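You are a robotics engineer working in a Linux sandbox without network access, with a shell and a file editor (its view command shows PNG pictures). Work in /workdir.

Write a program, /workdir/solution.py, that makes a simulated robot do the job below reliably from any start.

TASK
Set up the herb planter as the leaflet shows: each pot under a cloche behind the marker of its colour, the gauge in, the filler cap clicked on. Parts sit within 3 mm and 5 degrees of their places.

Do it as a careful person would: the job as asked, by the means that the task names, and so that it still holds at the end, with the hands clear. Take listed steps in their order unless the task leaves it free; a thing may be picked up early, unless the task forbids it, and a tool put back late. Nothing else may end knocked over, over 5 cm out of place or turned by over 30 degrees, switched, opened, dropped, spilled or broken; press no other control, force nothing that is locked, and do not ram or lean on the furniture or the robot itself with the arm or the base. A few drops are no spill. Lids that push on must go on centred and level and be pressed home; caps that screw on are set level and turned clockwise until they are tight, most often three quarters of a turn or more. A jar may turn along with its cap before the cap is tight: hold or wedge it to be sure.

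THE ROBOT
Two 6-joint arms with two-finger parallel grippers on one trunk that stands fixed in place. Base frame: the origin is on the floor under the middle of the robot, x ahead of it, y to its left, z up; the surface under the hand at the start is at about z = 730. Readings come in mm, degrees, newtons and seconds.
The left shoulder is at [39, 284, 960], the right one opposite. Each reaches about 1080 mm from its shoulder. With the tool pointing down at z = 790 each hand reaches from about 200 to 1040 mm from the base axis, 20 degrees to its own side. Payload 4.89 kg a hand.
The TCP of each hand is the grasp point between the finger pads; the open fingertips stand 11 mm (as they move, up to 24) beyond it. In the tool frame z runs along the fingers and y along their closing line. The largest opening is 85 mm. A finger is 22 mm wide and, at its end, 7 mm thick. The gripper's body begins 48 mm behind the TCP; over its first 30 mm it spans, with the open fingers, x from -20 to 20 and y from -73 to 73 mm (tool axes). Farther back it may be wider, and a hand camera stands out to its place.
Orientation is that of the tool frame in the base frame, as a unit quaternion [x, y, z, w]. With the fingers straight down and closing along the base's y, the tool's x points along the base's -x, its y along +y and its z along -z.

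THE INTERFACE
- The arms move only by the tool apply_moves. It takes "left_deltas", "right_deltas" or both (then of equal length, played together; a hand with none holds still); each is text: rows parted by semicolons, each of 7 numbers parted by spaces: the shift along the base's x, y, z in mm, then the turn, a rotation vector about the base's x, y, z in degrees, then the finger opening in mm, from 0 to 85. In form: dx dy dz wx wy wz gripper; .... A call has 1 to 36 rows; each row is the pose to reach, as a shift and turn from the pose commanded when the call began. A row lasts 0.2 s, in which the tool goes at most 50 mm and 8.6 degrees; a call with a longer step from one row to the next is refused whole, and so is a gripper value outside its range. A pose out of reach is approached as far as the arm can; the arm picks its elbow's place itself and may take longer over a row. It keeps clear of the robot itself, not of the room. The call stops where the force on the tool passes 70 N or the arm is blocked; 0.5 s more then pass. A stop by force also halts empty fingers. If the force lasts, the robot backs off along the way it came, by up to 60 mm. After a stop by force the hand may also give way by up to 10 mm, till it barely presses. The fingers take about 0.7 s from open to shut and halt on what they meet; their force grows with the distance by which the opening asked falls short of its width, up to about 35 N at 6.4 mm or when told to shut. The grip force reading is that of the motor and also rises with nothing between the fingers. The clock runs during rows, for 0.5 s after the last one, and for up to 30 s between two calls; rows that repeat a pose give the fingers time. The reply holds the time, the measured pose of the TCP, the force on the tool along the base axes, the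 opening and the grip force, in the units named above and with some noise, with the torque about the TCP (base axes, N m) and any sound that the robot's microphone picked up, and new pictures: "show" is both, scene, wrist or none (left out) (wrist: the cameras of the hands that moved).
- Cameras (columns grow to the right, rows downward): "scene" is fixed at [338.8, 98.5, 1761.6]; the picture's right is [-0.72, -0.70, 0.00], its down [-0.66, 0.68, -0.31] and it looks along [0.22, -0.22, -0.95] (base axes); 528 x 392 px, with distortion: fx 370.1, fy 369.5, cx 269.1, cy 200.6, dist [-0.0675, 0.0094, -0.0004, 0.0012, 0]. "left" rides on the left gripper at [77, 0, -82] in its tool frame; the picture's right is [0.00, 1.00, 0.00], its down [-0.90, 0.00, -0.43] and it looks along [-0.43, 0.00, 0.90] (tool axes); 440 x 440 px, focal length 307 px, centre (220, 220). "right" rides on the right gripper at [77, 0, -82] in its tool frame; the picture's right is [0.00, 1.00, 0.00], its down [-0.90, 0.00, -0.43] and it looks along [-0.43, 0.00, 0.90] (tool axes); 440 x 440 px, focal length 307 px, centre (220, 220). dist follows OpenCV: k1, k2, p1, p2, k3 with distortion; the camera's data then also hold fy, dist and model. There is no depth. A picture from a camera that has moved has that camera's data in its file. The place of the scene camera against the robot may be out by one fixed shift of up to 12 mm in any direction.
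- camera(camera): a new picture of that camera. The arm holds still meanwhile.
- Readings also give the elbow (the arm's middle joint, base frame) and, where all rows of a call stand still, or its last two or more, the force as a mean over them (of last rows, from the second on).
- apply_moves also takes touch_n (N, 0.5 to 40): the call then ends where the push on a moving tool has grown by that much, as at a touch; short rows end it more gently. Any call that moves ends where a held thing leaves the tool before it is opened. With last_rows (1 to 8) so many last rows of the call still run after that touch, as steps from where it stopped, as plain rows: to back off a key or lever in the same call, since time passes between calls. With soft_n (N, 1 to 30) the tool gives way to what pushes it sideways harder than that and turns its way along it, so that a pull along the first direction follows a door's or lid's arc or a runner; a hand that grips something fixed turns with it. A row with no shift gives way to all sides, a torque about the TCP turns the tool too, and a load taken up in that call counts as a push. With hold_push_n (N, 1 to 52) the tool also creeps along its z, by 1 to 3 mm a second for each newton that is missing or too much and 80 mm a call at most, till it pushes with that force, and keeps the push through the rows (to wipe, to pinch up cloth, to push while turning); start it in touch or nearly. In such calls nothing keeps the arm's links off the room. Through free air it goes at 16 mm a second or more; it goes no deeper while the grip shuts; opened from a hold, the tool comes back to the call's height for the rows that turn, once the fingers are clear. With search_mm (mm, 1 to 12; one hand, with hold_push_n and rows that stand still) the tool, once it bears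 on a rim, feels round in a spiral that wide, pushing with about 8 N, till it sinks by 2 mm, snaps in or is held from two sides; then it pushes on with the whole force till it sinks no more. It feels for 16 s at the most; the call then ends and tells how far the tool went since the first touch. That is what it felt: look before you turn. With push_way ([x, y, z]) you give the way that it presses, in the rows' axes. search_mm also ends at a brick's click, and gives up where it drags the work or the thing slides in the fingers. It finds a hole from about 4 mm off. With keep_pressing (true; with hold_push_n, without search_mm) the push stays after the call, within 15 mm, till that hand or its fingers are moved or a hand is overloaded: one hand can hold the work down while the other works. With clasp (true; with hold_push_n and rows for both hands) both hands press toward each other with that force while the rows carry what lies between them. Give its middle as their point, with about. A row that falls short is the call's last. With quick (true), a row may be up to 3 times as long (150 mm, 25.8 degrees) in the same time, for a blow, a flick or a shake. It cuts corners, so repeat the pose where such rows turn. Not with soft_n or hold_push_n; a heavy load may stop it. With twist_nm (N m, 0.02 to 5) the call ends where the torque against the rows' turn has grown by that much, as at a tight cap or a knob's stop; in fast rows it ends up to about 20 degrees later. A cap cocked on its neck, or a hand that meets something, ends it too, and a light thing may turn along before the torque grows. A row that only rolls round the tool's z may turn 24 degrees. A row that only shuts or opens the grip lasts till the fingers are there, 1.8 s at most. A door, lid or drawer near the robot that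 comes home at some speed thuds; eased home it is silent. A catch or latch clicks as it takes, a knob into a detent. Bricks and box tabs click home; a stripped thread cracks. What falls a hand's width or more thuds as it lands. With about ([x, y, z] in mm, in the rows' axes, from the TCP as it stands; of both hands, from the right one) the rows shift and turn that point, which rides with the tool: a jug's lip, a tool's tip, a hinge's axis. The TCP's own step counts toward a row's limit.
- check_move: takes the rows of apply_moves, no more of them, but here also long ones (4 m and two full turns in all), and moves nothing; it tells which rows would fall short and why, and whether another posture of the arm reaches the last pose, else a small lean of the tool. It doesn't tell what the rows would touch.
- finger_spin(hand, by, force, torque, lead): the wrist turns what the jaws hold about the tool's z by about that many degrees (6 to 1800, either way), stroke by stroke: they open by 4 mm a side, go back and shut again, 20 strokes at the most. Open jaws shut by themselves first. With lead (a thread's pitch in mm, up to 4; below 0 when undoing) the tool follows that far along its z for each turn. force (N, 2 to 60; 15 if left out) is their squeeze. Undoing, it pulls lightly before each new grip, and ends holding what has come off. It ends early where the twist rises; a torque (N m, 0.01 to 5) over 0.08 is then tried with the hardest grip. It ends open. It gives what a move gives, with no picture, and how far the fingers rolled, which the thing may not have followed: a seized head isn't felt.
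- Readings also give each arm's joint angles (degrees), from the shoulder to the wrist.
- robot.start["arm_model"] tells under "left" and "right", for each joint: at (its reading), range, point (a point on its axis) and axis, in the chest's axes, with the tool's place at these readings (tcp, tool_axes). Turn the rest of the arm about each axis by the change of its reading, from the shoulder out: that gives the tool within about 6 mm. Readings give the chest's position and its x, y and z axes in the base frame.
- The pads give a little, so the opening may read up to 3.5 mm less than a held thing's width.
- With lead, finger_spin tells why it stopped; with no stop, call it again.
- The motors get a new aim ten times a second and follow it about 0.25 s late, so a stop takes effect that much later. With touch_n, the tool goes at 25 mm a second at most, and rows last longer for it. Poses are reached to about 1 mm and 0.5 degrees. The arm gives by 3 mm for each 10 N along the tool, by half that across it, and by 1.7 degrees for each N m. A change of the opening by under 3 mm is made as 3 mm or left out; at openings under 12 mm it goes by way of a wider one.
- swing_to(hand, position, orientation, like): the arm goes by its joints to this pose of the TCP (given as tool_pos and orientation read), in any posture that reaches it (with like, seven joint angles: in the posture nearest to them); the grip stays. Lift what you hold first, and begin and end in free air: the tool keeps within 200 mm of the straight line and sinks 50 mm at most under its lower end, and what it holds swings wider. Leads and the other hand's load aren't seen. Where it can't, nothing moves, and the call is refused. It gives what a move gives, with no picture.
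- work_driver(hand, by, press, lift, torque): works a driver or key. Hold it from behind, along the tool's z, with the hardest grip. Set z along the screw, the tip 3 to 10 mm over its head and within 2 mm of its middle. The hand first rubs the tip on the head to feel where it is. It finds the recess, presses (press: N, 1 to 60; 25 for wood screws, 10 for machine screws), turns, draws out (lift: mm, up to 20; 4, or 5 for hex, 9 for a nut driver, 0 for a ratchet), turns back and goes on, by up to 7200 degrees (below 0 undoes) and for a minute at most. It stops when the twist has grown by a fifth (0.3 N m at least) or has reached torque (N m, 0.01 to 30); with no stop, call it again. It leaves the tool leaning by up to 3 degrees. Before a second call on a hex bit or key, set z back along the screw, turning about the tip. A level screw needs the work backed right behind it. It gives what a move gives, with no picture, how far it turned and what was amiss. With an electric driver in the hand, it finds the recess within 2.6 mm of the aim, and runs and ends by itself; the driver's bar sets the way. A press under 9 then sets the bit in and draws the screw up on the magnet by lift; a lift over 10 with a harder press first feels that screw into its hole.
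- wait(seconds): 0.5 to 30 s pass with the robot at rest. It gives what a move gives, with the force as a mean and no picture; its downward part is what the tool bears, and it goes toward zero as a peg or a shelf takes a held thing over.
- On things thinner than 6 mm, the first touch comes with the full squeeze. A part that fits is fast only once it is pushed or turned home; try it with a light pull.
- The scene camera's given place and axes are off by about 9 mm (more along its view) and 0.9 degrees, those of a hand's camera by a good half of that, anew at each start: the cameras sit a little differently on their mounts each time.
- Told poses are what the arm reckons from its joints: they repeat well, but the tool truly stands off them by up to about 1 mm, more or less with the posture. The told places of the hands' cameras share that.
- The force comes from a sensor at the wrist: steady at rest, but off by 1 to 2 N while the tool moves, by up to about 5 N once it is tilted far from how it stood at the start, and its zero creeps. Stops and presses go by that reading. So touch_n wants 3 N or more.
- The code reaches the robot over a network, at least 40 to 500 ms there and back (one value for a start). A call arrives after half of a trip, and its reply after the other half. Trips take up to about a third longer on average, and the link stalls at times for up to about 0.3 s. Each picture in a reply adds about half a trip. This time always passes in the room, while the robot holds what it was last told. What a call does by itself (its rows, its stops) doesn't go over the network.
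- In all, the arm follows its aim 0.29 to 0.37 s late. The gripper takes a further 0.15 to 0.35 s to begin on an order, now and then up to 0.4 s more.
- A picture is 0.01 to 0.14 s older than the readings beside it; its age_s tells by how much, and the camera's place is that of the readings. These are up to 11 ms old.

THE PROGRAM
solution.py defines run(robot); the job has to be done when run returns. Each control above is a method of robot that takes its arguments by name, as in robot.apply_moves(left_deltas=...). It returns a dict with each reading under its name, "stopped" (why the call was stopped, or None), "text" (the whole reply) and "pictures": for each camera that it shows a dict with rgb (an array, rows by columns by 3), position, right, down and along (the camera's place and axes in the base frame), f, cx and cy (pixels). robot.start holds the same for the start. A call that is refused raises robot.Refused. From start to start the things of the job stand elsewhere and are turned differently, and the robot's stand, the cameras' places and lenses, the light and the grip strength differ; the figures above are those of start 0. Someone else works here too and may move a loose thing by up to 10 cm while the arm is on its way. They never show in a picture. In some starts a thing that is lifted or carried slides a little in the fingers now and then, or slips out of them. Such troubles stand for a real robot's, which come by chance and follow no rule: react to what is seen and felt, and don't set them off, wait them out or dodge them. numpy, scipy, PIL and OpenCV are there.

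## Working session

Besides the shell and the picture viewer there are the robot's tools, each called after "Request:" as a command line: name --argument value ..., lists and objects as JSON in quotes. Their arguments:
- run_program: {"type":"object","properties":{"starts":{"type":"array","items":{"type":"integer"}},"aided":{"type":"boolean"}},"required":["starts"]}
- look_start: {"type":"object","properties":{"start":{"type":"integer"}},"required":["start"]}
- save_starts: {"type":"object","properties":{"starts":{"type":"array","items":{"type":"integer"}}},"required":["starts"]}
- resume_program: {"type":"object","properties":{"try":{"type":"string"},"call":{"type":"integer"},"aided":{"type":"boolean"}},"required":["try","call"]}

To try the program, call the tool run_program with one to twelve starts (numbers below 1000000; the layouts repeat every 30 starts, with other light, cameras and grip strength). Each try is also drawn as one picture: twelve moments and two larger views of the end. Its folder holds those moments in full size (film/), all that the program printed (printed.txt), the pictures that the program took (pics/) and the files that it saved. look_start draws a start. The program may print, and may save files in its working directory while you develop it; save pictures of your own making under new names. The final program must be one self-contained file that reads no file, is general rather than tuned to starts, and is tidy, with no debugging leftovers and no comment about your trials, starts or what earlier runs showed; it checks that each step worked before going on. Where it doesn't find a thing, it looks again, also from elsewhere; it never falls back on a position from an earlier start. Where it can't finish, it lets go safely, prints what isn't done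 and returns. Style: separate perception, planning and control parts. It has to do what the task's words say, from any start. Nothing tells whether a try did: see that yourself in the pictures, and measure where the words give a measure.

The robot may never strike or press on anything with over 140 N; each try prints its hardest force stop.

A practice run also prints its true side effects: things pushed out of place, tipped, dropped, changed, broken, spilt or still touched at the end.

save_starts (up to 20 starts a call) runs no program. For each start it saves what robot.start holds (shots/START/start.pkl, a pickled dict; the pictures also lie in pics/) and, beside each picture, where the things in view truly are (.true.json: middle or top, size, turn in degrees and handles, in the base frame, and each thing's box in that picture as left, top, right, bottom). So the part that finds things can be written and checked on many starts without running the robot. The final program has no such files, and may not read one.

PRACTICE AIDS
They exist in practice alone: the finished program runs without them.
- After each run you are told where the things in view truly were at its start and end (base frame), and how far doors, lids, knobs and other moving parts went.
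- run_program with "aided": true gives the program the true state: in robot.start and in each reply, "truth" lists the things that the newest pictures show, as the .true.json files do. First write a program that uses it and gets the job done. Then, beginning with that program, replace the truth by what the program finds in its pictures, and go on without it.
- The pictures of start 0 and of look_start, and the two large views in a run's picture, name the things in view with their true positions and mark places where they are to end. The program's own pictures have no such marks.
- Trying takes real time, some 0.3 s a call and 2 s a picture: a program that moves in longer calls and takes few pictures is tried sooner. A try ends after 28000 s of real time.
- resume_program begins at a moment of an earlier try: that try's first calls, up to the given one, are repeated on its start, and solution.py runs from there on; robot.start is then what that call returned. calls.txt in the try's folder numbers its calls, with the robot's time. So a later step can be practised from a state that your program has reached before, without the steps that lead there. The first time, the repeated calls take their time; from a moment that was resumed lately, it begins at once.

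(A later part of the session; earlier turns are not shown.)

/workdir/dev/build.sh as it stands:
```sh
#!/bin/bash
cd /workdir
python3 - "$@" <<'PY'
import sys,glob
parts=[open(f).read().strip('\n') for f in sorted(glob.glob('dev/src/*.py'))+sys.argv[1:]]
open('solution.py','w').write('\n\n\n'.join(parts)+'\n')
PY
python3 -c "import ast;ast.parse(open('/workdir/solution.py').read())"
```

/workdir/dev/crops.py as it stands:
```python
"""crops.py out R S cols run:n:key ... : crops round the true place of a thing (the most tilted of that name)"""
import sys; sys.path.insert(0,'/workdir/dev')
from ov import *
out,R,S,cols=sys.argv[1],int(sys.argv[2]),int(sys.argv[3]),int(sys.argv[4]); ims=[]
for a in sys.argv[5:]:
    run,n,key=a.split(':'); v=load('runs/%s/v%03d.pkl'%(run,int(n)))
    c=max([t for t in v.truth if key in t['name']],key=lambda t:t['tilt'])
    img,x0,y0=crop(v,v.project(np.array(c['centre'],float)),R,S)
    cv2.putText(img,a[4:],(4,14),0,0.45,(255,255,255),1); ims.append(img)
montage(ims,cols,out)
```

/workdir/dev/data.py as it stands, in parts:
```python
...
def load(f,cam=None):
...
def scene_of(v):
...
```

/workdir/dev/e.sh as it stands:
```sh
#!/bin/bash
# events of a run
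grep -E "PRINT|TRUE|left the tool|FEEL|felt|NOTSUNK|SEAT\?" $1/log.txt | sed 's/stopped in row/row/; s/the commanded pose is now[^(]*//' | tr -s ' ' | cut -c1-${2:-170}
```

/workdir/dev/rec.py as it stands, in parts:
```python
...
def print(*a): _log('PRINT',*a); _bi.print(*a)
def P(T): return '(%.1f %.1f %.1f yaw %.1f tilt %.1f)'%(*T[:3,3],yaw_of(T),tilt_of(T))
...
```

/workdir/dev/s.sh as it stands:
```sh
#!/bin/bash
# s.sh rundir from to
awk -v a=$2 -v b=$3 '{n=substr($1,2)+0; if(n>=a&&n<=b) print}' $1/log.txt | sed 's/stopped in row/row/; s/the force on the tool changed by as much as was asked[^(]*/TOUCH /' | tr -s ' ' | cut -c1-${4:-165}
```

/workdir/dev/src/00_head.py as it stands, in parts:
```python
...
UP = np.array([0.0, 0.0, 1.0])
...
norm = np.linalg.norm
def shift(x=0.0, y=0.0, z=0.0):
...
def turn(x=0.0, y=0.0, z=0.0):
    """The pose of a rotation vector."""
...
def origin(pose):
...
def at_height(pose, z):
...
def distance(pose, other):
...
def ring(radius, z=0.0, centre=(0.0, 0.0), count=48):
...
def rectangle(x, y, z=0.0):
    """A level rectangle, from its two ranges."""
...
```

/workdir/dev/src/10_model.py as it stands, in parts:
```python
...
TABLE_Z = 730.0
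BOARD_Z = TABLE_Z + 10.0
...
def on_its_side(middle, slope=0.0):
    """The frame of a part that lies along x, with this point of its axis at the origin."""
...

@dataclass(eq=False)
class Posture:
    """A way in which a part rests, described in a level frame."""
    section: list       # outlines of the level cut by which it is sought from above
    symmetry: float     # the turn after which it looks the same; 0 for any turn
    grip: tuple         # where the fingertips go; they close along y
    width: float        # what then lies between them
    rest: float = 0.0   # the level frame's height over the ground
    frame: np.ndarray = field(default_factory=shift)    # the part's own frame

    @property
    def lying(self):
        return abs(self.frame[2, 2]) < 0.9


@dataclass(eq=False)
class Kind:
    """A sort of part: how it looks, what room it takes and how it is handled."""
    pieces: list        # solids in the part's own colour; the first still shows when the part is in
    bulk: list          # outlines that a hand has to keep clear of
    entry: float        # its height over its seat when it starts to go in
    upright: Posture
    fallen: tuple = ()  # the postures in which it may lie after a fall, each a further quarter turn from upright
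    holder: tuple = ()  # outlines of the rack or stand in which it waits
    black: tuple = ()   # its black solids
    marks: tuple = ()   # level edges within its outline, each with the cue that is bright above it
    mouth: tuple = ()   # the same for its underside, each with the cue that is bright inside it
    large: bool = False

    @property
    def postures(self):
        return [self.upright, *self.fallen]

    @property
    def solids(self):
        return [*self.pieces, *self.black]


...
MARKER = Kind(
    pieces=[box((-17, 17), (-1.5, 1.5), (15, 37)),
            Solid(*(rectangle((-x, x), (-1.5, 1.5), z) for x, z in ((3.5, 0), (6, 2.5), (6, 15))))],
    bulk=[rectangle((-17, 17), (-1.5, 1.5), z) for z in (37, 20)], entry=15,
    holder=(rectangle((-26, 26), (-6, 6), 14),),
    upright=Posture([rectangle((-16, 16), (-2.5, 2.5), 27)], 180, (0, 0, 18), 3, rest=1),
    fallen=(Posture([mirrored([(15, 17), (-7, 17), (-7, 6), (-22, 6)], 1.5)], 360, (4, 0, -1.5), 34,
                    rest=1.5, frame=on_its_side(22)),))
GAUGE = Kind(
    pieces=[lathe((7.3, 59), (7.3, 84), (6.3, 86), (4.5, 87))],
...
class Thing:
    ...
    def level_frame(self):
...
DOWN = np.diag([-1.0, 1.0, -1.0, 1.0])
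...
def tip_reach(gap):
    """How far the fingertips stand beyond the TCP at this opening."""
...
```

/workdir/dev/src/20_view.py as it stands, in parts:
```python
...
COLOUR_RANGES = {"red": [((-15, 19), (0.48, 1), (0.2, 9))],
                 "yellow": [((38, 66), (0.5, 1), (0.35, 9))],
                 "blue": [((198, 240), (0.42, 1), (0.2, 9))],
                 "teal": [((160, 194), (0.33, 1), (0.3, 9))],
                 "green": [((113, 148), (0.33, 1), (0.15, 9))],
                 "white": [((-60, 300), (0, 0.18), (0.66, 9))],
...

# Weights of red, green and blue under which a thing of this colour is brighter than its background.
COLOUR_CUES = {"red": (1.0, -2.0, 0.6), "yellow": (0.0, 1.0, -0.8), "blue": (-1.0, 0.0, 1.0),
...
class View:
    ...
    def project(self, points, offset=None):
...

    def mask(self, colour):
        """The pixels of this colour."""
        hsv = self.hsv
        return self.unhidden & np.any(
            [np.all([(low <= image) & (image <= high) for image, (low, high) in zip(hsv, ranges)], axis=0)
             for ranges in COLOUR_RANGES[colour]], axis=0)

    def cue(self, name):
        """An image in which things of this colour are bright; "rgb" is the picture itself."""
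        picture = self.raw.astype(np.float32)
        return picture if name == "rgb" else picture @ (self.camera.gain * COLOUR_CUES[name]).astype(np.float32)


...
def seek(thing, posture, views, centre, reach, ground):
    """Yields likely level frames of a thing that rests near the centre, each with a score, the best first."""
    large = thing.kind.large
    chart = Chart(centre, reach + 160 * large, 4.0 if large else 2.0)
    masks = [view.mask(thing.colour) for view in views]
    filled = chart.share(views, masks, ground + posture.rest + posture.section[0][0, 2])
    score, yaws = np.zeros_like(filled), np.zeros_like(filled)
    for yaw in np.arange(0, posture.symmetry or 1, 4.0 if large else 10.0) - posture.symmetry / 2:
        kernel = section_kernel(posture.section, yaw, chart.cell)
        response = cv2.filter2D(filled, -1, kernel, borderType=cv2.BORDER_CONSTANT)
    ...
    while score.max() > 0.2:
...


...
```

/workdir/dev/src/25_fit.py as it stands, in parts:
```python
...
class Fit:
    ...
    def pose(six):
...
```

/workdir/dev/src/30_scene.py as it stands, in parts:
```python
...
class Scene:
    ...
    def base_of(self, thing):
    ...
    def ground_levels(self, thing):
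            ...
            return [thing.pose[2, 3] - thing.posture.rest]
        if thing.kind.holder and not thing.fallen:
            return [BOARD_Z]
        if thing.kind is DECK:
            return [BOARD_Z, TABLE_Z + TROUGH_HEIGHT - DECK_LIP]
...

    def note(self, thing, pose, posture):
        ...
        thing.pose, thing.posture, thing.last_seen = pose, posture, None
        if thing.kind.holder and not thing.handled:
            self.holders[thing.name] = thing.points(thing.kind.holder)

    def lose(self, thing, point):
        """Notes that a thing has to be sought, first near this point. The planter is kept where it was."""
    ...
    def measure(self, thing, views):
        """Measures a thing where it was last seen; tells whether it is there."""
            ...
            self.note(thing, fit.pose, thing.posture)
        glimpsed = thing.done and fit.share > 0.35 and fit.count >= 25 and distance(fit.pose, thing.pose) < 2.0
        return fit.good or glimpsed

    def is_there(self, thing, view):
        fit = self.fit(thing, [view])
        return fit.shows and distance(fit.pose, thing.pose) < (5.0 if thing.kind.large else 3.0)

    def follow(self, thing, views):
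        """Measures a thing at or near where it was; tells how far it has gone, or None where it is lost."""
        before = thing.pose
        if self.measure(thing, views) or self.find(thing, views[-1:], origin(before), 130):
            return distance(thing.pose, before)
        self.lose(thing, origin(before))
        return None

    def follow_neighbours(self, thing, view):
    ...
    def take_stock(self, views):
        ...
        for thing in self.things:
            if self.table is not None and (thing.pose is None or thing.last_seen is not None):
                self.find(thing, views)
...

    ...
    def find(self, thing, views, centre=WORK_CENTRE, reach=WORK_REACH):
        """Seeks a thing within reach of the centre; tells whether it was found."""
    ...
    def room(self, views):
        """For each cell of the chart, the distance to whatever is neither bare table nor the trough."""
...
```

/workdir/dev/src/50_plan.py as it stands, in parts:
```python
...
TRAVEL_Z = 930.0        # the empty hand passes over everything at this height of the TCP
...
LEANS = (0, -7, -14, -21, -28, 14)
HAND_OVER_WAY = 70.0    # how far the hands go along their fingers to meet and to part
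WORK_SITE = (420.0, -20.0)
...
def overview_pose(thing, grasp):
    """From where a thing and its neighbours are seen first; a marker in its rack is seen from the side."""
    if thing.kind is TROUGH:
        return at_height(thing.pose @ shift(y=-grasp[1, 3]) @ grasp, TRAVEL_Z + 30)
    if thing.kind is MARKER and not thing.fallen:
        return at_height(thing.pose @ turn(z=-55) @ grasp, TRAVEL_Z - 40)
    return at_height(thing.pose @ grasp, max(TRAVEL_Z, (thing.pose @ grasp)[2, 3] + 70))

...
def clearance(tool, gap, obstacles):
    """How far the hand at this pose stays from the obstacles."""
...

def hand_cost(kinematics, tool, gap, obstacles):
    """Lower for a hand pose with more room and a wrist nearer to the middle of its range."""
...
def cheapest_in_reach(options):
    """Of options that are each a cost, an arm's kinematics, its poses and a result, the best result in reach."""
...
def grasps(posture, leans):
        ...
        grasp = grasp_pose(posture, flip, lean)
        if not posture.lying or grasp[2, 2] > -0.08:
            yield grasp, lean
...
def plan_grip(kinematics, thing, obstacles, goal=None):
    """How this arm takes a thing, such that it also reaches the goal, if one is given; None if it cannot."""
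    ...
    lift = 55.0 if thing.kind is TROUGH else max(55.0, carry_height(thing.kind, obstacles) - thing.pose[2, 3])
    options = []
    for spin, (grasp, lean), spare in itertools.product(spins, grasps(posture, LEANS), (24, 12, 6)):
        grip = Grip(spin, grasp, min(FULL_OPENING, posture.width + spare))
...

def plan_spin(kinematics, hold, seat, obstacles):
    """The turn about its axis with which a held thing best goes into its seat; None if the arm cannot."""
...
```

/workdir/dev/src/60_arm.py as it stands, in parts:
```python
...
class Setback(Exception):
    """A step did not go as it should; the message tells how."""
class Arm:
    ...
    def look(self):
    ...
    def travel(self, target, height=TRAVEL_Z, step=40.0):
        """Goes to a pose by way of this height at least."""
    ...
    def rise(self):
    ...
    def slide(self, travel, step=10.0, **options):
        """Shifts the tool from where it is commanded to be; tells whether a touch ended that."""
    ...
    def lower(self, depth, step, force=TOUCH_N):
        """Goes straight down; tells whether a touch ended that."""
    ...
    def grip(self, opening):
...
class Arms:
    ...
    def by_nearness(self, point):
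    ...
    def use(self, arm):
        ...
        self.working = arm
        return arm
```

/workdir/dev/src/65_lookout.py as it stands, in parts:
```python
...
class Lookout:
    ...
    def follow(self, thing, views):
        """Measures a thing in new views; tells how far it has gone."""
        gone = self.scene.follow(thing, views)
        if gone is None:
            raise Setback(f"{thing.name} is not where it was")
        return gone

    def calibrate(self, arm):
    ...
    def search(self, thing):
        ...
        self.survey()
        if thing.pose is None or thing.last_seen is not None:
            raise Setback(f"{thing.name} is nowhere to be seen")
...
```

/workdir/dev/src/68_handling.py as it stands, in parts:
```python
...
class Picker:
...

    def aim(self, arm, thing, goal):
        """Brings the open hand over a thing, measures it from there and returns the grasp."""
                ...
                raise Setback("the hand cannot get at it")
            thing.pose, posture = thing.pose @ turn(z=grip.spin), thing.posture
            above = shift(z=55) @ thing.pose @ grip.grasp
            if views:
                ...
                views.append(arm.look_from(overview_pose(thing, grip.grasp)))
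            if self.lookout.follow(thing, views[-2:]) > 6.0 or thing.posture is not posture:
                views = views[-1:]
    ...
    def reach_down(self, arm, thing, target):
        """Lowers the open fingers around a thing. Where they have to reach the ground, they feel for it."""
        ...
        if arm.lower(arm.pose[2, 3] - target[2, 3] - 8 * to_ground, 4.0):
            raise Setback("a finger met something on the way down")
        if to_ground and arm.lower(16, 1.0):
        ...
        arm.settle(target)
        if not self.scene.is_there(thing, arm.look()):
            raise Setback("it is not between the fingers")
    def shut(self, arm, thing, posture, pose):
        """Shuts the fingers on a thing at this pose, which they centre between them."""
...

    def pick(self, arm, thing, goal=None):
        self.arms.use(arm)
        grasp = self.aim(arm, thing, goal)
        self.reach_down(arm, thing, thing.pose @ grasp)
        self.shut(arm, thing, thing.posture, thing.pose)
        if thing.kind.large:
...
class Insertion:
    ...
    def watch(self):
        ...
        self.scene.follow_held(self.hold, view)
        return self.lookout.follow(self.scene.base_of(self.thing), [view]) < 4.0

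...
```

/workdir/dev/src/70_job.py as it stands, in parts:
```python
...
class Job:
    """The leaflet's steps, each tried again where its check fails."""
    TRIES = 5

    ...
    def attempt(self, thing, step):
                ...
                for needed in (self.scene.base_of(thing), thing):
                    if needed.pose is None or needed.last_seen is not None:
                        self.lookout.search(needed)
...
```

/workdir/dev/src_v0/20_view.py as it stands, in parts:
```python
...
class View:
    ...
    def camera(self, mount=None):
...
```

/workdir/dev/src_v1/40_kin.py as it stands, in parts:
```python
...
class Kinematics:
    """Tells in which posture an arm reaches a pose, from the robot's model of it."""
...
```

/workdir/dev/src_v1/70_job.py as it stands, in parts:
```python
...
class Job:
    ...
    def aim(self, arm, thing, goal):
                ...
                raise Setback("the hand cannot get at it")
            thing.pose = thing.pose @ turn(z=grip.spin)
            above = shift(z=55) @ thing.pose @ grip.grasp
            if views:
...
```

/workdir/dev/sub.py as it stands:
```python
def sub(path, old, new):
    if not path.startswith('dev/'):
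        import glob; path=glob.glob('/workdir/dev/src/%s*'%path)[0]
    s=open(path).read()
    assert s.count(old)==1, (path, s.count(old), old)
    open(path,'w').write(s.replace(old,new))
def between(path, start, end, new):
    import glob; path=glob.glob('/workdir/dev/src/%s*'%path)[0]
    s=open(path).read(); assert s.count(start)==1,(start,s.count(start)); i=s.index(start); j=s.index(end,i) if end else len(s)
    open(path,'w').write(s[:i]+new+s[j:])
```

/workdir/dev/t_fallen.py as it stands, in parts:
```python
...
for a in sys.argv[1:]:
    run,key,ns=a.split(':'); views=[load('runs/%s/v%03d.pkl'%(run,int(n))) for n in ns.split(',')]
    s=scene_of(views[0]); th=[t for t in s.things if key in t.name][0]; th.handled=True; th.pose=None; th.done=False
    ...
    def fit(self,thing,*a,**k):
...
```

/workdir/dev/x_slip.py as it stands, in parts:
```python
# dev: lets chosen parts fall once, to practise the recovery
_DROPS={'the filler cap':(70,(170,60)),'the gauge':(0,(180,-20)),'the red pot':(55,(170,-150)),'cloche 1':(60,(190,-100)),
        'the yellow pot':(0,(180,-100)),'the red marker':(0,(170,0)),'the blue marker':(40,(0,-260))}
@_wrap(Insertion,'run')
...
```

View /tmp/a.png

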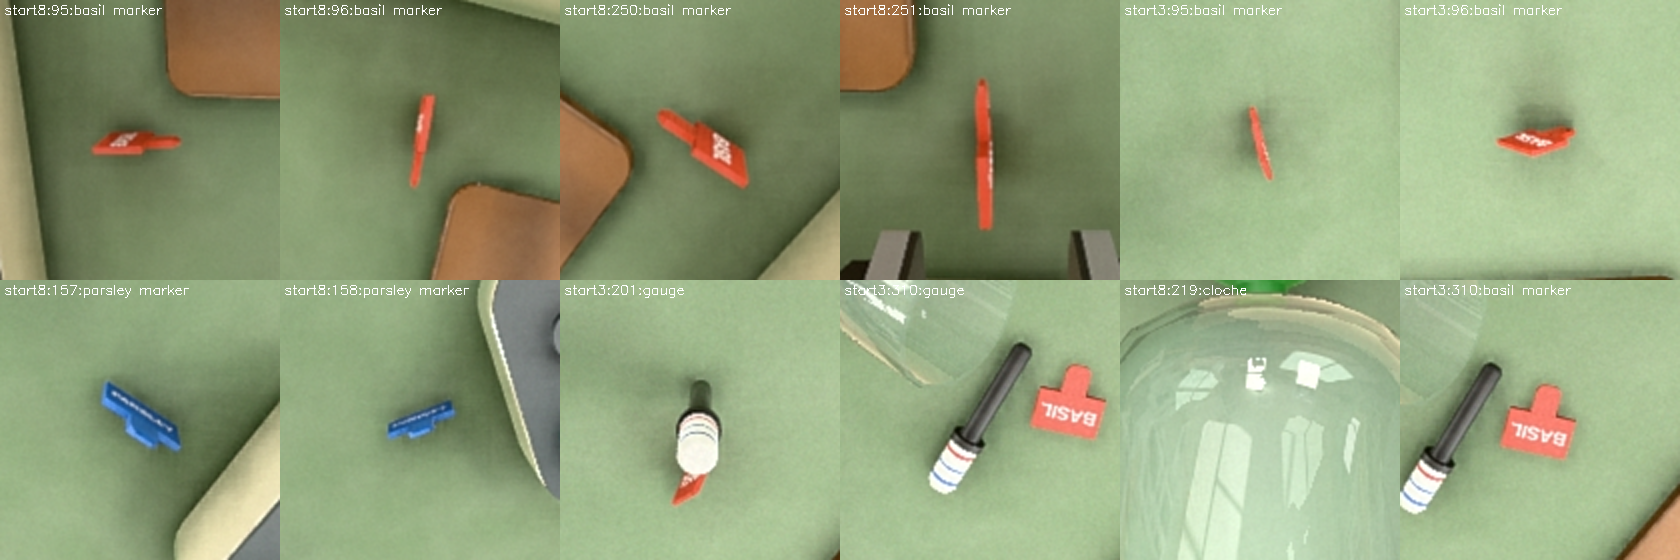

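```bash
cd /workdir && python - <<'EOF'
import sys; sys.path.insert(0,'dev')
from sub import *
sub('10','''    frame: np.ndarray = field(default_factory=shift)    # the part's own frame
''','''    frame: np.ndarray = field(default_factory=shift)    # the part's own frame
    on_edge: bool = False                               # whether it has to be pushed flat before it is taken
''')
sub('10','''@dataclass(eq=False)
class Kind:''','''def marker_on_edge(slant, rest, span):
    """The posture of a marker that has toppled in its own plane; the level frame lies in the middle of its plate."""
    return Posture([rectangle(span, (-2.5, 2.5))], 360, (0, 0, 11 - rest), 3, rest,
                   frame=turn(y=slant) @ shift(z=-26), on_edge=True)


@dataclass(eq=False)
class Kind:''')
sub('10','''                    rest=1.5, frame=on_its_side(22)),))''','''                    rest=1.5, frame=on_its_side(22)),
            marker_on_edge(48, 20, (-15, 15)), marker_on_edge(90, 17, (-25, 11)), marker_on_edge(180, 11, (-16, 16))))''')
sub('10',"in which it may lie after a fall, each a further quarter turn from upright","in which it may rest after a fall, the nearest to upright first")
sub('25','''    @property
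    def shows(self):
        return self.share > 0.55''','''    @property
    def glimpsed(self):
        return self.share > 0.35 and self.count >= 15

    @property
    def shows(self):
        return self.share > 0.55''')
sub('30','''        glimpsed = thing.done and fit.share > 0.35 and fit.count >= 25 and distance(fit.pose, thing.pose) < 2.0
        return fit.good or glimpsed
''','''        return fit.good or (thing.done and fit.glimpsed and distance(fit.pose, thing.pose) < 2.0)
''')
sub('30','return fit.shows and distance(fit.pose, thing.pose) < (5.0','return fit.glimpsed and distance(fit.pose, thing.pose) < (5.0')
sub('30','''        if thing.kind.holder and not thing.fallen:
            return [BOARD_Z]
''','''        if thing.kind.holder and not thing.handled:
            return [BOARD_Z]
''')
sub('30','''        """Measures a thing at or near where it was; tells how far it has gone, or None where it is lost."""
        before = thing.pose
        if self.measure(thing, views) or self.find(thing, views[-1:], origin(before), 130):
            return distance(thing.pose, before)
        self.lose(thing, origin(before))
        return None
''','''        """Measures a thing at or near where it was; tells whether it has kept its place. It may be lost."""
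        before = thing.pose
        if self.measure(thing, views):
            return distance(thing.pose, before) < 5.0
        if not self.find(thing, views[-1:], origin(before), 130):
            self.lose(thing, origin(before))
        return False
''')
sub('65','''        """Measures a thing in new views; tells how far it has gone."""
        gone = self.scene.follow(thing, views)
        if gone is None:
            raise Setback(f"{thing.name} is not where it was")
        return gone
''','''        """Measures a thing in new views; tells whether it has kept its place."""
        kept = self.scene.follow(thing, views)
        if thing.lost:
            raise Setback(f"{thing.name} is not where it was")
        return kept
''')
sub('10','''    @property
    def fallen(self):''','''    @property
    def lost(self):
        return self.pose is None or self.last_seen is not None

    @property
    def fallen(self):''')
sub('65','if thing.pose is None or thing.last_seen is not None:','if thing.lost:')
sub('70','if needed.pose is None or needed.last_seen is not None:','if needed.lost:')
sub('30','if self.table is not None and (thing.pose is None or thing.last_seen is not None):','if self.table is not None and thing.lost:')
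sub('68','''            thing.pose, posture = thing.pose @ turn(z=grip.spin), thing.posture
''','''            thing.pose = thing.pose @ turn(z=grip.spin)
''')
sub('68','if self.lookout.follow(thing, views[-2:]) > 6.0 or thing.posture is not posture:','if not self.lookout.follow(thing, views[-2:]):')
sub('68','return self.lookout.follow(self.scene.base_of(self.thing), [view]) < 4.0','return self.lookout.follow(self.scene.base_of(self.thing), [view])')
sub('50','if not posture.lying or grasp[2, 2] > -0.08:','if not posture.lying or posture.on_edge or grasp[2, 2] > -0.08:')
sub('50','''    if thing.kind is MARKER and not thing.fallen:
        return at_height(thing.pose @ turn(z=-55) @ grasp, TRAVEL_Z - 40)
''','''    if thing.kind is MARKER and (thing.posture.on_edge or not thing.fallen):
        return at_height(thing.level_frame @ turn(z=-55) @ thing.posture.frame @ grasp, TRAVEL_Z - 40)
''')
sub('50','a marker in its rack is seen from the side','a marker that stands is seen from the side')
sub('68','''    def pick(self, arm, thing, goal=None):
        self.arms.use(arm)
        grasp = self.aim(arm, thing, goal)
        self.reach_down(arm, thing, thing.pose @ grasp)
        self.shut(''','''    def push_flat(self, arm, thing):
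        """Pushes a thing that stands on its edge between the open fingers over to the side with more room."""
        obstacles, middle = self.scene.obstacles(thing), origin(thing.level_frame)
        way = max((side * 40 * thing.level_frame[:3, 1] for side in (-1, 1)),
                  key=lambda way: clearance(shift(*way) @ arm.pose, arm.gap, obstacles))
        self.scene.lose(thing, middle)
        arm.slide(way, 4.0, touch_n=arm.TOUCH_N)
        raise Setback("it stood on its edge and was pushed flat")

    def pick(self, arm, thing, goal=None):
        self.arms.use(arm)
        grasp = self.aim(arm, thing, goal)
        self.reach_down(arm, thing, thing.pose @ grasp)
        if thing.posture.on_edge:
            self.push_flat(arm, thing)
        self.shut(''')
EOF
dev/build.sh; A=017_start8; B=017_start3; python dev/t_fallen.py "$A:red marker:95,96" "$B:red marker:95,96" "$A:blue marker:155,156" "$A:blue marker:158,159" "$B:blue marker:155,156" "$B:gauge:199,200" "$A:red marker:250,251" "$B:red marker:310"
```

```text
017_start8:red marker:95,96 6.6s 20 {0: '0.67/104', 1: '0.15/28', 2: '0.71/123', 3: '0.91/164', 4: '0.72/122'} p 3 [ 0.2 -0.6  0. ] tilt 90/90
017_start3:red marker:95,96 7.5s 30 {0: '0.53/82', 1: '0.24/47', 2: '0.96/180', 3: '0.77/147', 4: '0.75/131'} p 2 [-1.5 -1.3 -0. ] tilt 48/48
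017_start8:blue marker:155,156 6.5s 21 {0: '0.77/120', 1: '0.31/59', 2: '0.77/139', 3: '0.83/151', 4: '1.00/174'} p 4 [ 0.3 -0.3  0.5] tilt 180/180
017_start8:blue marker:158,159 7.5s 28 {0: '0.78/122', 1: '0.32/61', 2: '0.76/139', 3: '0.81/158', 4: '1.00/191'} p 4 [ 0.1 -0.   0.5] tilt 180/180
017_start3:blue marker:155,156 6.2s 21 {0: '0.74/115', 1: '0.21/41', 2: '0.73/126', 3: '0.80/143', 4: '0.99/172'} p 4 [-0.7 -0.7  0.5] tilt 180/180
017_start3:gauge:199,200 4.8s 24 {0: '0.87/162', 1: '0.55/83'} p 0 [-0.5 -1.6 -0.5] tilt 0/1
017_start8:red marker:250,251 12.6s 72 {0: '0.63/98', 1: '0.55/23', 2: '0.63/114', 3: '0.85/165', 4: '0.51/97'} p 3 [-0.1 -0.6  0. ] tilt 90/90
017_start3:red marker:310 4.5s 22 {0: '0.57/24', 1: '0.99/68', 2: '0.62/26', 3: '0.52/22', 4: '0.54/30'} p 1 [-0.7 -1.1  0.5] tilt 90/90
```

```bash
cd /workdir && python - <<'EOF'
import sys; sys.path.insert(0,'dev')
from sub import *
sub('70','TRIES = 5','TRIES = 6')
sub('dev/x_slip.py',"""_DROPS={'the filler cap':(70,(170,60)),'the gauge':(0,(180,-20)),'the red pot':(55,(170,-150)),'cloche 1':(60,(190,-100)),
        'the yellow pot':(0,(180,-100)),'the red marker':(0,(170,0)),'the blue marker':(40,(0,-260))}""",
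"""_DROPS={'the gauge':(0,(180,-20)),'cloche 1':(60,(190,-100)),'the red marker':(0,(170,0)),'the yellow marker':(0,(60,-100)),'the blue marker':(40,(0,-260))}""")
EOF
dev/build.sh dev/rec.py dev/x_slip.py
```

```text
(no output)
```

Request:
run_program --starts '[8,3]' --aided true

```text
start 8: the program ran to its end; ended at 1652 s after 819 calls; force stops 0; side effects: none; picture: runs/018_start8/film.png
truly, at the start (base frame, mm): planter trough middle [594.0, -152.0, 759.0], turned -42.0 degrees; planter deck middle [695.0, 100.0, 753.0], turned 0.0 degrees; red basil pot middle [790.0, -395.0, 768.0], turned -90.0 degrees; red basil marker middle [623.0, 222.0, 759.0], turned 0.0 degrees; cloche middle [600.0, -505.0, 778.0], turned -90.0 degrees; yellow chives pot middle [600.0, -395.0, 768.0], turned -90.0 degrees; yellow chives marker middle [668.0, 222.0, 759.0], turned 0.0 degrees; cloche middle [695.0, -505.0, 778.0], turned -90.0 degrees; blue parsley pot middle [695.0, -395.0, 768.0], turned -90.0 degrees; blue parsley marker middle [578.0, 222.0, 759.0], turned 0.0 degrees; cloche middle [790.0, -505.0, 778.0], turned -90.0 degrees; water gauge middle [735.0, 222.0, 783.0], turned -90.0 degrees; filler cap middle [805.0, 222.0, 748.0], turned -90.0 degrees; leaflet middle [960.0, -150.0, 863.0], turned -90.0 degrees; planter deck board middle [695.0, 150.0, 750.0], turned -90.0 degrees; herb pot board middle [695.0, -450.0, 735.0], turned -90.0 degrees
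truly, at the end (base frame, mm): planter trough middle [419.0, -20.0, 759.0], turned -90.0 degrees; planter deck middle [419.0, -20.0, 794.0], turned -90.0 degrees; red basil pot middle [430.0, 72.0, 778.0], turned -60.0 degrees; red basil marker middle [377.0, 72.0, 811.0], turned 90.0 degrees; cloche middle [430.0, 72.0, 830.0], turned -32.0 degrees; yellow chives pot middle [429.0, -4.0, 778.0], turned -30.0 degrees; yellow chives marker middle [493.0, -82.0, 747.0], turned -24.0 degrees; blue parsley pot middle [429.0, -80.0, 778.0], turned -45.0 degrees; blue parsley marker middle [415.0, -205.0, 731.0], turned -96.0 degrees; water gauge middle [399.0, -137.0, 788.0], turned -64.0 degrees; filler cap middle [441.0, -137.0, 801.0], turned -136.0 degrees; herb pot board middle [695.0, -450.0, 735.0], turned -90.0 degrees
the red marker: DROPPED on purpose
the yellow marker: DROPPED on purpose
the yellow marker: a finger met something on the way down
the yellow marker: a finger met something on the way down
the yellow marker: a finger met something on the way down
the yellow marker: a finger met something on the way down
the yellow marker: a finger met something on the way down
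the blue marker: DROPPED on purpose
the blue marker: no hand can get at it
the blue marker: no hand can get at it
the blue marker: no hand can get at it
the blue marker: no hand can get at it
the blue marker: no hand can get at it
the gauge: DROPPED on purpose
cloche 1: DROPPED on purpose
the yellow marker: a finger met something on the way down
the yellow marker: a finger met something on the way down
the yellow marker: a finger met something on the way down
the yellow marker: a finger met something on the way down
the yellow marker: a finger met something on the way down
the yellow marker: a finger met something on the way down
the blue marker: no hand can get at it
the blue marker: no hand can get at it
the blue marker: no hand can get at it
the blue marker: no hand can get at it
the blue marker: no hand can get at it
the blue marker: no hand can get at it
Not done: the yellow marker is not in its place; the blue marker is not in its place.

start 3: the program ran to its end; ended at 2187 s after 1015 calls; force stops 0; side effects: none; picture: runs/018_start3/film.png
truly, at the start (base frame, mm): planter trough middle [711.0, -91.0, 759.0], turned -46.0 degrees; planter deck middle [792.0, 172.0, 753.0], turned -2.0 degrees; red basil pot middle [870.0, -331.0, 768.0], turned -73.0 degrees; red basil marker middle [724.0, 296.0, 759.0], turned -2.0 degrees; cloche middle [700.0, -455.0, 778.0], turned -90.0 degrees; yellow chives pot middle [700.0, -345.0, 768.0], turned -90.0 degrees; yellow chives marker middle [769.0, 294.0, 759.0], turned -2.0 degrees; cloche middle [795.0, -455.0, 778.0], turned -90.0 degrees; blue parsley pot middle [782.0, -338.0, 768.0], turned -173.0 degrees; blue parsley marker middle [679.0, 297.0, 759.0], turned -2.0 degrees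; cloche middle [890.0, -455.0, 778.0], turned -90.0 degrees; water gauge middle [836.0, 292.0, 783.0], turned -92.0 degrees; filler cap middle [906.0, 290.0, 748.0], turned -92.0 degrees; planter deck board middle [793.0, 222.0, 750.0], turned -92.0 degrees
truly, at the end (base frame, mm): planter trough middle [500.0, -21.0, 759.0], turned -90.0 degrees; planter deck middle [500.0, -20.0, 794.0], turned -90.0 degrees; red basil pot middle [511.0, 72.0, 778.0], turned -43.0 degrees; red basil marker middle [458.0, 72.0, 811.0], turned 89.0 degrees; cloche middle [510.0, -5.0, 830.0], turned -46.0 degrees; yellow chives pot middle [511.0, -4.0, 778.0], turned -45.0 degrees; yellow chives marker middle [661.0, -49.0, 731.0], turned -178.0 degrees; cloche middle [509.0, -80.0, 830.0], turned -46.0 degrees; blue parsley pot middle [509.0, -80.0, 778.0], turned -128.0 degrees; blue parsley marker middle [481.0, -215.0, 731.0], turned -90.0 degrees; cloche middle [511.0, 71.0, 830.0], turned -85.0 degrees; water gauge middle [479.0, -137.0, 788.0], turned -114.0 degrees; filler cap middle [521.0, -137.0, 801.0], turned -136.0 degrees
the red marker: DROPPED on purpose
the yellow marker: DROPPED on purpose
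the yellow marker: the yellow marker is nowhere to be seen
the yellow marker: the yellow marker is nowhere to be seen
the yellow marker: the yellow marker is not where it was
the yellow marker: the yellow marker is nowhere to be seen
the yellow marker: the yellow marker is nowhere to be seen
the blue marker: DROPPED on purpose
the blue marker: it stood on its edge and was pushed flat
the blue marker: no hand can get at it
the blue marker: no hand can get at it
the blue marker: no hand can get at it
the blue marker: no hand can get at it
the gauge: DROPPED on purpose
cloche 1: DROPPED on purpose
cloche 1: it is not between the fingers
the yellow marker: the yellow marker is nowhere to be seen
the yellow marker: the yellow marker is not where it was
the yellow marker: the yellow marker is nowhere to be seen
the yellow marker: the yellow marker is not where it was
the yellow marker: the yellow marker is not where it was
the yellow marker: the yellow marker is nowhere to be seen
the blue marker: no hand can get at it
the blue marker: no hand can get at it
the blue marker: no hand can get at it
the blue marker: no hand can get at it
the blue marker: no hand can get at it
the blue marker: no hand can get at it
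Not done: the yellow marker is not in its place; the blue marker is not in its place.
```

```bash
cd /workdir; for r in runs/018_start8 runs/018_start3; do dev/e.sh $r 130 | grep -v "SEAT" | awk '!s[$3 $4 $5 $6 $7 $8 $9 $10]++' | head -24; done
```

```text
[47 94s] TRUE planter trough [419.0, -20.0, 759.0] yaw -90.0 tilt 0
[191 362s] TRUE yellow chives pot [589.0, -423.0, 768.0] yaw -90.0 tilt 0
[284 524s] PRINT the red marker: DROPPED on purpose
[289 534s] TRUE red basil marker [588.0, 31.0, 741.0] yaw 10.0 tilt 90
[341 646s] TRUE red basil marker [377.0, 71.0, 812.0] yaw 90.0 tilt 0
[366 693s] PRINT the yellow marker: DROPPED on purpose
[373 709s] TRUE yellow chives marker [493.0, -82.0, 747.0] yaw -24.0 tilt 90
[384 734s] PRINT the yellow marker: a finger met something on the way down
[470 894s] PRINT the blue marker: DROPPED on purpose
[477 910s] TRUE blue parsley marker [415.0, -205.0, 731.0] yaw -96.0 tilt 90
[479 914s] PRINT the blue marker: no hand can get at it
[518 1036s] PRINT the gauge: DROPPED on purpose
[525 1052s] TRUE water gauge [609.0, 34.0, 746.0] yaw -16.0 tilt 77
[602 1208s] PRINT cloche 1: DROPPED on purpose
[607 1216s] TRUE cloche [608.0, -75.0, 759.0] yaw 173.0 tilt 124
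[819 1652s] PRINT Not done: the yellow marker is not in its place; the blue marker is not in its place.
[47 88s] TRUE planter trough [500.0, -21.0, 759.0] yaw -90.0 tilt 0
[281 482s] PRINT the red marker: DROPPED on purpose
[289 499s] TRUE red basil marker [665.0, 57.0, 731.0] yaw 7.0 tilt 90
[369 658s] PRINT the yellow marker: DROPPED on purpose
[376 674s] TRUE yellow chives marker [661.0, -49.0, 731.0] yaw -178.0 tilt 90
[401 731s] PRINT the yellow marker: the yellow marker is nowhere to be seen
[536 1094s] PRINT the blue marker: DROPPED on purpose
[559 1141s] PRINT the blue marker: it stood on its edge and was pushed flat
[562 1148s] TRUE blue parsley marker [481.0, -215.0, 731.0] yaw -90.0 tilt 90
[564 1152s] PRINT the blue marker: no hand can get at it
[597 1248s] PRINT the gauge: DROPPED on purpose
[604 1264s] TRUE water gauge [681.0, 37.0, 738.0] yaw -42.0 tilt 86
[678 1407s] PRINT cloche 1: DROPPED on purpose
[683 1414s] TRUE cloche [709.0, -63.0, 759.0] yaw -164.0 tilt 124
[697 1435s] PRINT cloche 1: it is not between the fingers
[1015 2187s] PRINT Not done: the yellow marker is not in its place; the blue marker is not in its place.
```

```bash
cd /workdir && dev/s.sh runs/018_start8 370 384 150 | grep -v " 0\.[0-6][0-9]/" | tail -12;  dev/s.sh runs/018_start8 474 479 150 | grep look; dev/s.sh runs/018_start3 374 378 150 | sort -k11 | grep -E "look|p1" | head -12; dev/s.sh runs/018_start3 559 564 150 | grep look; dev/s.sh runs/018_start3 690 697 150 | tail -3
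```

```text
[373 709s] look v084 right (480.6 -99.5 969.5 yaw -12.5 tilt 0.3) gap 85.2
[373 709s] TRUE yellow chives marker [493.0, -82.0, 747.0] yaw -24.0 tilt 90
[375 714s] look v085 right (479.4 -100.1 970.5 yaw 87.0 tilt 0.1) gap 85.2
[375 714s] fit the yellow marker p3 [85, 84] (511.2 -83.1 747.0 yaw -102.5 tilt 90.0) 0.81/163/0.2 err [-0.3 -0.7 -0. ] ttilt 90
[378 725s] look v086 right (488.3 -88.4 889.4 yaw 124.0 tilt 20.8) gap 85.2
[378 725s] fit the yellow marker p3 [86] (511.4 -83.4 747.0 yaw -92.3 tilt 90.0) 0.88/78/0.2 err [-0.1 -0.9 -0. ] ttilt 90
[380 728s] look v087 right (492.2 -82.4 822.0 yaw 178.5 tilt 21.1) gap 26.8
[380 728s] fit the yellow marker p3 [86, 87] (511.4 -83.1 747.0 yaw -88.8 tilt 90.0) 0.87/172/0.2 err [-0. -0.7 -0. ] ttilt 90
[384 734s] STOP row 5 (right hand): TOUCH (493.0 -82.3 810.1 yaw 178.9 tilt 21.1) [ 0.7 -0.8 2.6] gap 26.8
[384 734s] PRINT the yellow marker: a finger met something on the way down
[477 910s] look v108 right (419.0 -259.7 970.4 yaw -25.7 tilt 0.2) gap 85.2
[479 914s] look v109 right (419.1 -259.8 969.9 yaw 73.7 tilt 0.4) gap 85.2
[376 674s] look v083 right (559.1 -98.9 969.9 yaw -17.0 tilt 0.3) gap 85.0
[378 678s] look v084 right (559.3 -99.2 969.8 yaw 82.7 tilt 0.3) gap 85.0
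[562 1148s] look v153 right (499.3 -215.1 970.5 yaw -25.1 tilt 0.2) gap 85.0
[564 1152s] look v154 right (499.9 -215.4 969.5 yaw 75.0 tilt 0.3) gap 85.0
[697 1435s] look v185 right (713.7 -51.0 777.3 yaw 68.7 tilt 0.4) gap 85.0
[697 1435s] fit cloche 1 p1 [185] (720.4 -34.4 780.2 yaw -21.1 tilt 124.0) 0.33/61/0.1 err [ 0. -0.8 -0. ] ttilt 124
[697 1435s] PRINT cloche 1: it is not between the fingers
```

```bash
cd /workdir && A=018_start8; B=018_start3; python dev/crops.py /tmp/a.png 100 2 4 "$A:84:chives marker" "$A:85:chives marker" "$A:86:chives marker" "$A:108:parsley marker" "$B:83:chives marker" "$B:84:chives marker" "$B:153:parsley marker" "$B:185:cloche"; python - <<'EOF'
import sys; sys.path.insert(0,'/workdir/dev')
from data import *
v=load('runs/018_start3/v083.pkl'); c=[t for t in v.truth if 'chives marker' in t['name']][0]['centre']
p=v.project(np.array(c,float)).round().astype(int); print(p,v.raw[p[1]-4:p[1]+5:4,p[0]-4:p[0]+5:4].reshape(-1,3).tolist(),v.camera.gain)
print([im[p[1]-4:p[1]+5:4,p[0]-4:p[0]+5:4].round(2).tolist() for im in v.hsv])
EOF
```

```text
[281 230] [[248, 220, 158], [245, 214, 154], [246, 214, 152], [243, 211, 150], [245, 214, 156], [246, 213, 151], [232, 200, 121], [246, 217, 156], [191, 170, 101]] [0.94202899 0.99371069 1.00826446]
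[[[47.880001068115234, 45.59000015258789, 45.40999984741211], [45.13999938964844, 45.189998626708984, 44.84000015258789], [47.689998626708984, 47.02000045776367, 51.54999923706055]], [[0.3199999928474426, 0.33000001311302185, 0.3400000035762787], [0.3400000035762787, 0.3199999928474426, 0.3400000035762787], [0.4399999976158142, 0.3199999928474426, 0.4300000071525574]], [[0.9200000166893005, 0.9100000262260437, 0.9100000262260437], [0.8999999761581421, 0.9100000262260437, 0.9100000262260437], [0.8600000143051147, 0.9100000262260437, 0.7099999785423279]]]
```

View /tmp/a.png

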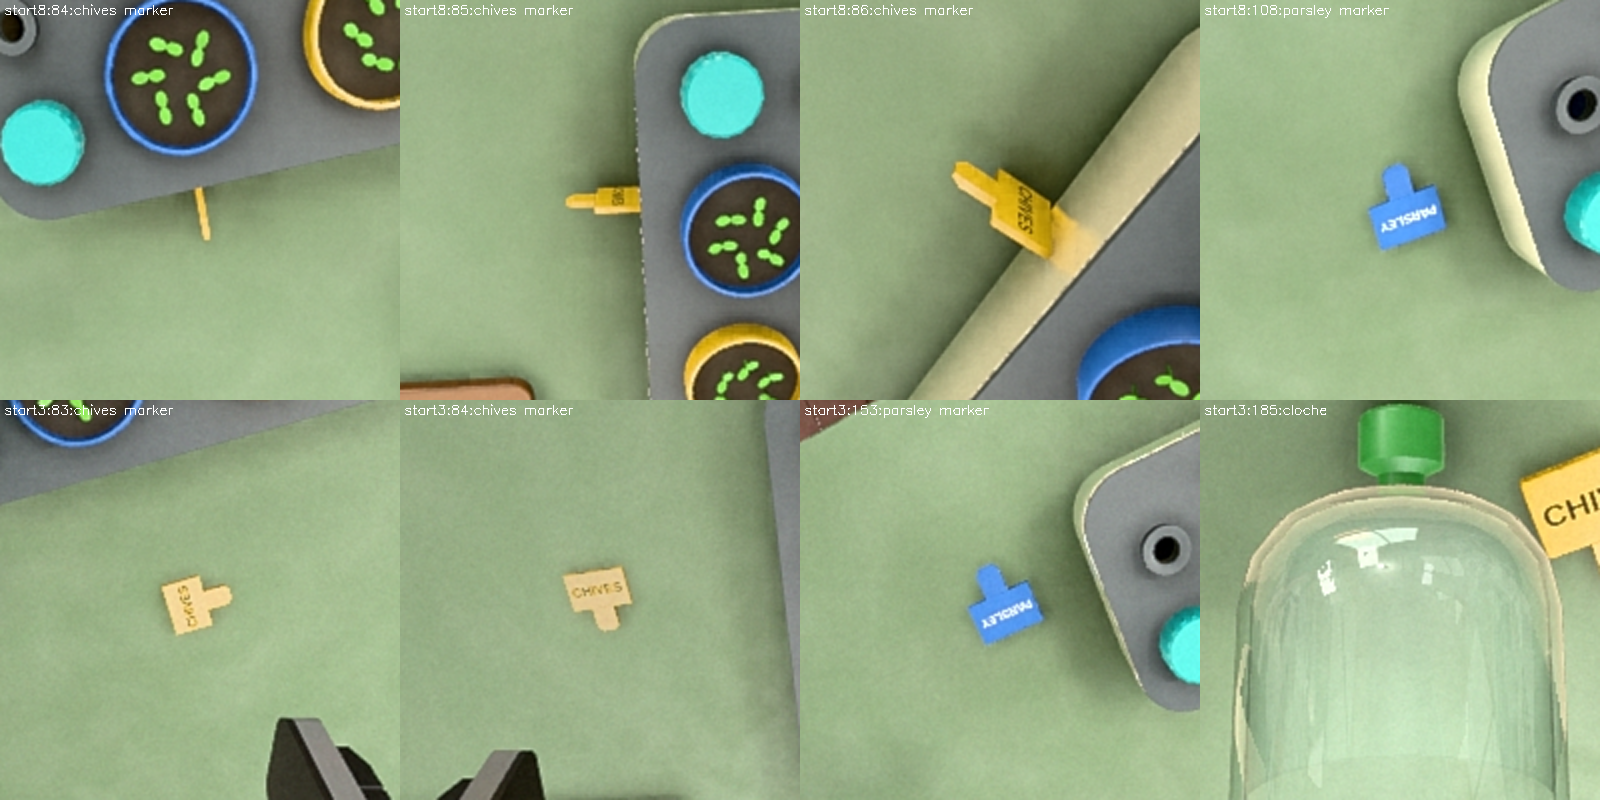

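```bash
cd /workdir && python - <<'EOF'
import sys; sys.path.insert(0,'dev')
from sub import *
sub('20','''# Weights of red''','''# The same for faces that are turned up into the glare of the light.
GLARE_RANGES = {"red": [((-15, 15), (0.27, 1), (0.7, 9))],
                "yellow": [((34, 58), (0.24, 1), (0.7, 9))],
                "blue": [((198, 240), (0.25, 1), (0.7, 9))]}

# Weights of red''')
between('20','    def mask(self, colour):','    def cue(','''    def mask(self, colour, glare=False):
        """The pixels of this colour."""
        hsv = self.hsv
        return self.unhidden & np.any(
            [np.all([(low <= image) & (image <= high) for image, (low, high) in zip(hsv, ranges)], axis=0)
             for ranges in COLOUR_RANGES[colour] + (GLARE_RANGES.get(colour, []) if glare else [])], axis=0)

''')
sub('20','masks = [view.mask(thing.colour) for view in views]','masks = [view.mask(thing.colour, glare=posture is not thing.kind.upright) for view in views]')
sub('50','''    options = []
    for spin, (grasp, lean), spare in''','''    obstacles = standing_near(obstacles, origin(thing.pose))
    options = []
    for spin, (grasp, lean), spare in''')
sub('50','''def hand_cost(''','''def standing_near(obstacles, point):
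    """The obstacles around a point, filled downward: a hand that is clear of them can also come down from above."""
    near = obstacles[norm((obstacles - point)[:, :2], axis=1) < 260]
    filled = np.vstack([near - depth * UP for depth in (0, 15, 30, 45)])
    return filled[filled[:, 2] > TABLE_Z]


def hand_cost(''')
sub('50','''def plan_spin(''','''def plan_drag(kinematics, thing, obstacles):
    """The pose of the shut fingers on a thing that is hemmed in, and the way to drag it into the open. Or None."""
    middle = origin(thing.level_frame)
    way = max(ring(DRAG_WAY, count=12),
              key=lambda way: sum(norm((obstacles - middle - share * way)[:, :2], axis=1).min() for share in (0.5, 1)))
    obstacles, options = standing_near(obstacles, middle), []
    for yaw, lean in itertools.product(range(0, 360, 15), LEANS):
        tool = shift(*middle) @ turn(z=yaw) @ turn(y=lean) @ shift(z=tip_reach(0)) @ DOWN
        poses = [tool, shift(*way) @ tool, at_height(tool, TRAVEL_Z)]
        cost = sum(hand_cost(kinematics, pose, 0, obstacles) for pose in poses[:2]) + 2 * abs(lean)
        options.append((cost, kinematics, poses, (tool, way)))
    return cheapest_in_reach(options)


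def plan_spin(''')
sub('50','''HAND_OVER_WAY =''','''DRAG_WAY = 60.0
HAND_OVER_WAY =''')
sub('68','''                return arm
        self.scene.lose(thing, origin(thing.pose))
        raise Setback("no hand can get at it")
''','''                return arm
        dragged = thing.posture.lying and self.drag_out(thing)
        self.scene.lose(thing, origin(thing.pose))
        raise Setback("it was hemmed in and was dragged aside" if dragged else "no hand can get at it")

    def drag_out(self, thing):
        """Drags a lying thing into the open under the shut fingertips; tells whether an arm could."""
        for arm in self.arms.by_nearness(origin(thing.pose)):
            plan = plan_drag(arm.kinematics, thing, self.scene.obstacles(thing))
            if plan is not None:
                tool, way = plan
                self.arms.use(arm).rise()
                arm.grip(0)
                arm.travel(shift(z=40) @ tool)
                if arm.lower(45, 2.0):
                    arm.slide(way, 4.0, hold_push_n=3.0, push_way=[0, 0, -1])
                return True
        return False
''')
sub('68','''        if not self.scene.is_there(thing, arm.look()):''','''        if not posture.lying and not self.scene.is_there(thing, arm.look()):''')
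sub('dev/x_slip.py',"""_DROPS={'the gauge':(0,(180,-20)),'cloche 1':(60,(190,-100)),""","""_DROPS={""")
EOF
dev/build.sh; python dev/t_fallen.py "018_start3:yellow marker:83,84" "018_start8:yellow marker:84,85" "016_start8:yellow pot:70,71"; cat > /tmp/t.py <<'EOF'
import sys,time; sys.path.insert(0,'/workdir/dev')
from data import *
st=pickle.load(open(sorted(glob.glob('/workdir/shots/*/start.pkl'))[0],'rb'))
K=Kinematics(st,'right')
for run,ns,name in (('018_start8',(84,85),'yellow marker'),('018_start8',(108,109),'blue marker'),('018_start3',(153,154),'blue marker')):
    views=[load('runs/%s/v%03d.pkl'%(run,n)) for n in ns]; s=scene_of(views[0]); th=[t for t in s.things if name in t.name][0]
    s.find(th,views,origin(views[0].tool),200); t0=time.time()
    g=plan_grip(K,th,s.obstacles(th)); t1=time.time(); d=plan_drag(K,th,s.obstacles(th))
    print(name,g and P(th.pose@g.grasp@DOWN),'%.1fs'%(t1-t0),d and (P(d[0]@DOWN),d[1].round()))
th=s.cloches[0]; t0=time.time(); plan_grip(K,th,s.obstacles(th)); print(time.time()-t0)
EOF
python /tmp/t.py; dev/build.sh dev/rec.py dev/x_slip.py
```

```text
018_start3:yellow marker:83,84 8.1s 51 {0: '0.54/22', 1: '1.00/190', 2: '0.27/47', 3: '0.31/57', 4: '0.27/49'} p 1 [-0.2 -1.1  0.5] tilt 90/90
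018_start8:yellow marker:84,85 6.3s 20 {0: '0.42/66', 1: '0.23/43', 2: '0.57/110', 3: '0.81/163', 4: '0.66/132'} p 3 [-0.3 -0.7 -0. ] tilt 90/90
016_start8:yellow pot:70,71 2.0s 8 {0: '0.11/34', 1: '0.20/76', 2: '1.00/285'} p 2 [ 0.3 -0.7  0.4] tilt 180/180
yellow marker (494.14 -82.75 766.49 yaw 178.77 tilt 28.00) 0.1s ('(493.76 -82.56 769.39 yaw 180.00 tilt 21.00)', array([60.,  0.,  0.]))
blue marker None 0.0s ('(419.36 -205.48 755.48 yaw 90.00 tilt 0.00)', array([ -0., -60.,   0.]))
blue marker None 0.0s ('(483.76 -215.34 755.48 yaw 75.00 tilt 0.00)', array([ -0., -60.,   0.]))
0.14800119400024414
```

```bash
cd /workdir && python - <<'EOF'
import sys; sys.path.insert(0,'dev')
from sub import *
sub('50','for depth in (0, 15, 30, 45)]','for depth in range(0, 50, 6)]')
between('68','        dragged = thing.posture.lying','    def aim(','''        self.make_room(thing)
        raise Setback("no hand can get at it")

    def make_room(self, thing):
        """Prepares the next try at a thing: it is sought anew, and first dragged into the open if it lies."""
        middle = origin(thing.level_frame)
        for arm in self.arms.by_nearness(middle) if thing.posture.lying else ():
            plan = plan_drag(arm.kinematics, thing, self.scene.obstacles(thing))
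            if plan is not None:
                tool, way = plan
                self.arms.use(arm).rise()
                arm.grip(0)
                arm.travel(shift(z=40) @ tool)
                if arm.lower(45, 2.0):
                    arm.slide(way, 4.0, hold_push_n=3.0, push_way=[0, 0, -1])
                break
        self.scene.lose(thing, middle)

''')
sub('68','''            raise Setback("a finger met something on the way down")''','''            self.make_room(thing)
            raise Setback("a finger met something on the way down")''')
EOF
dev/build.sh dev/rec.py dev/x_slip.py
```

```text
(no output)
```

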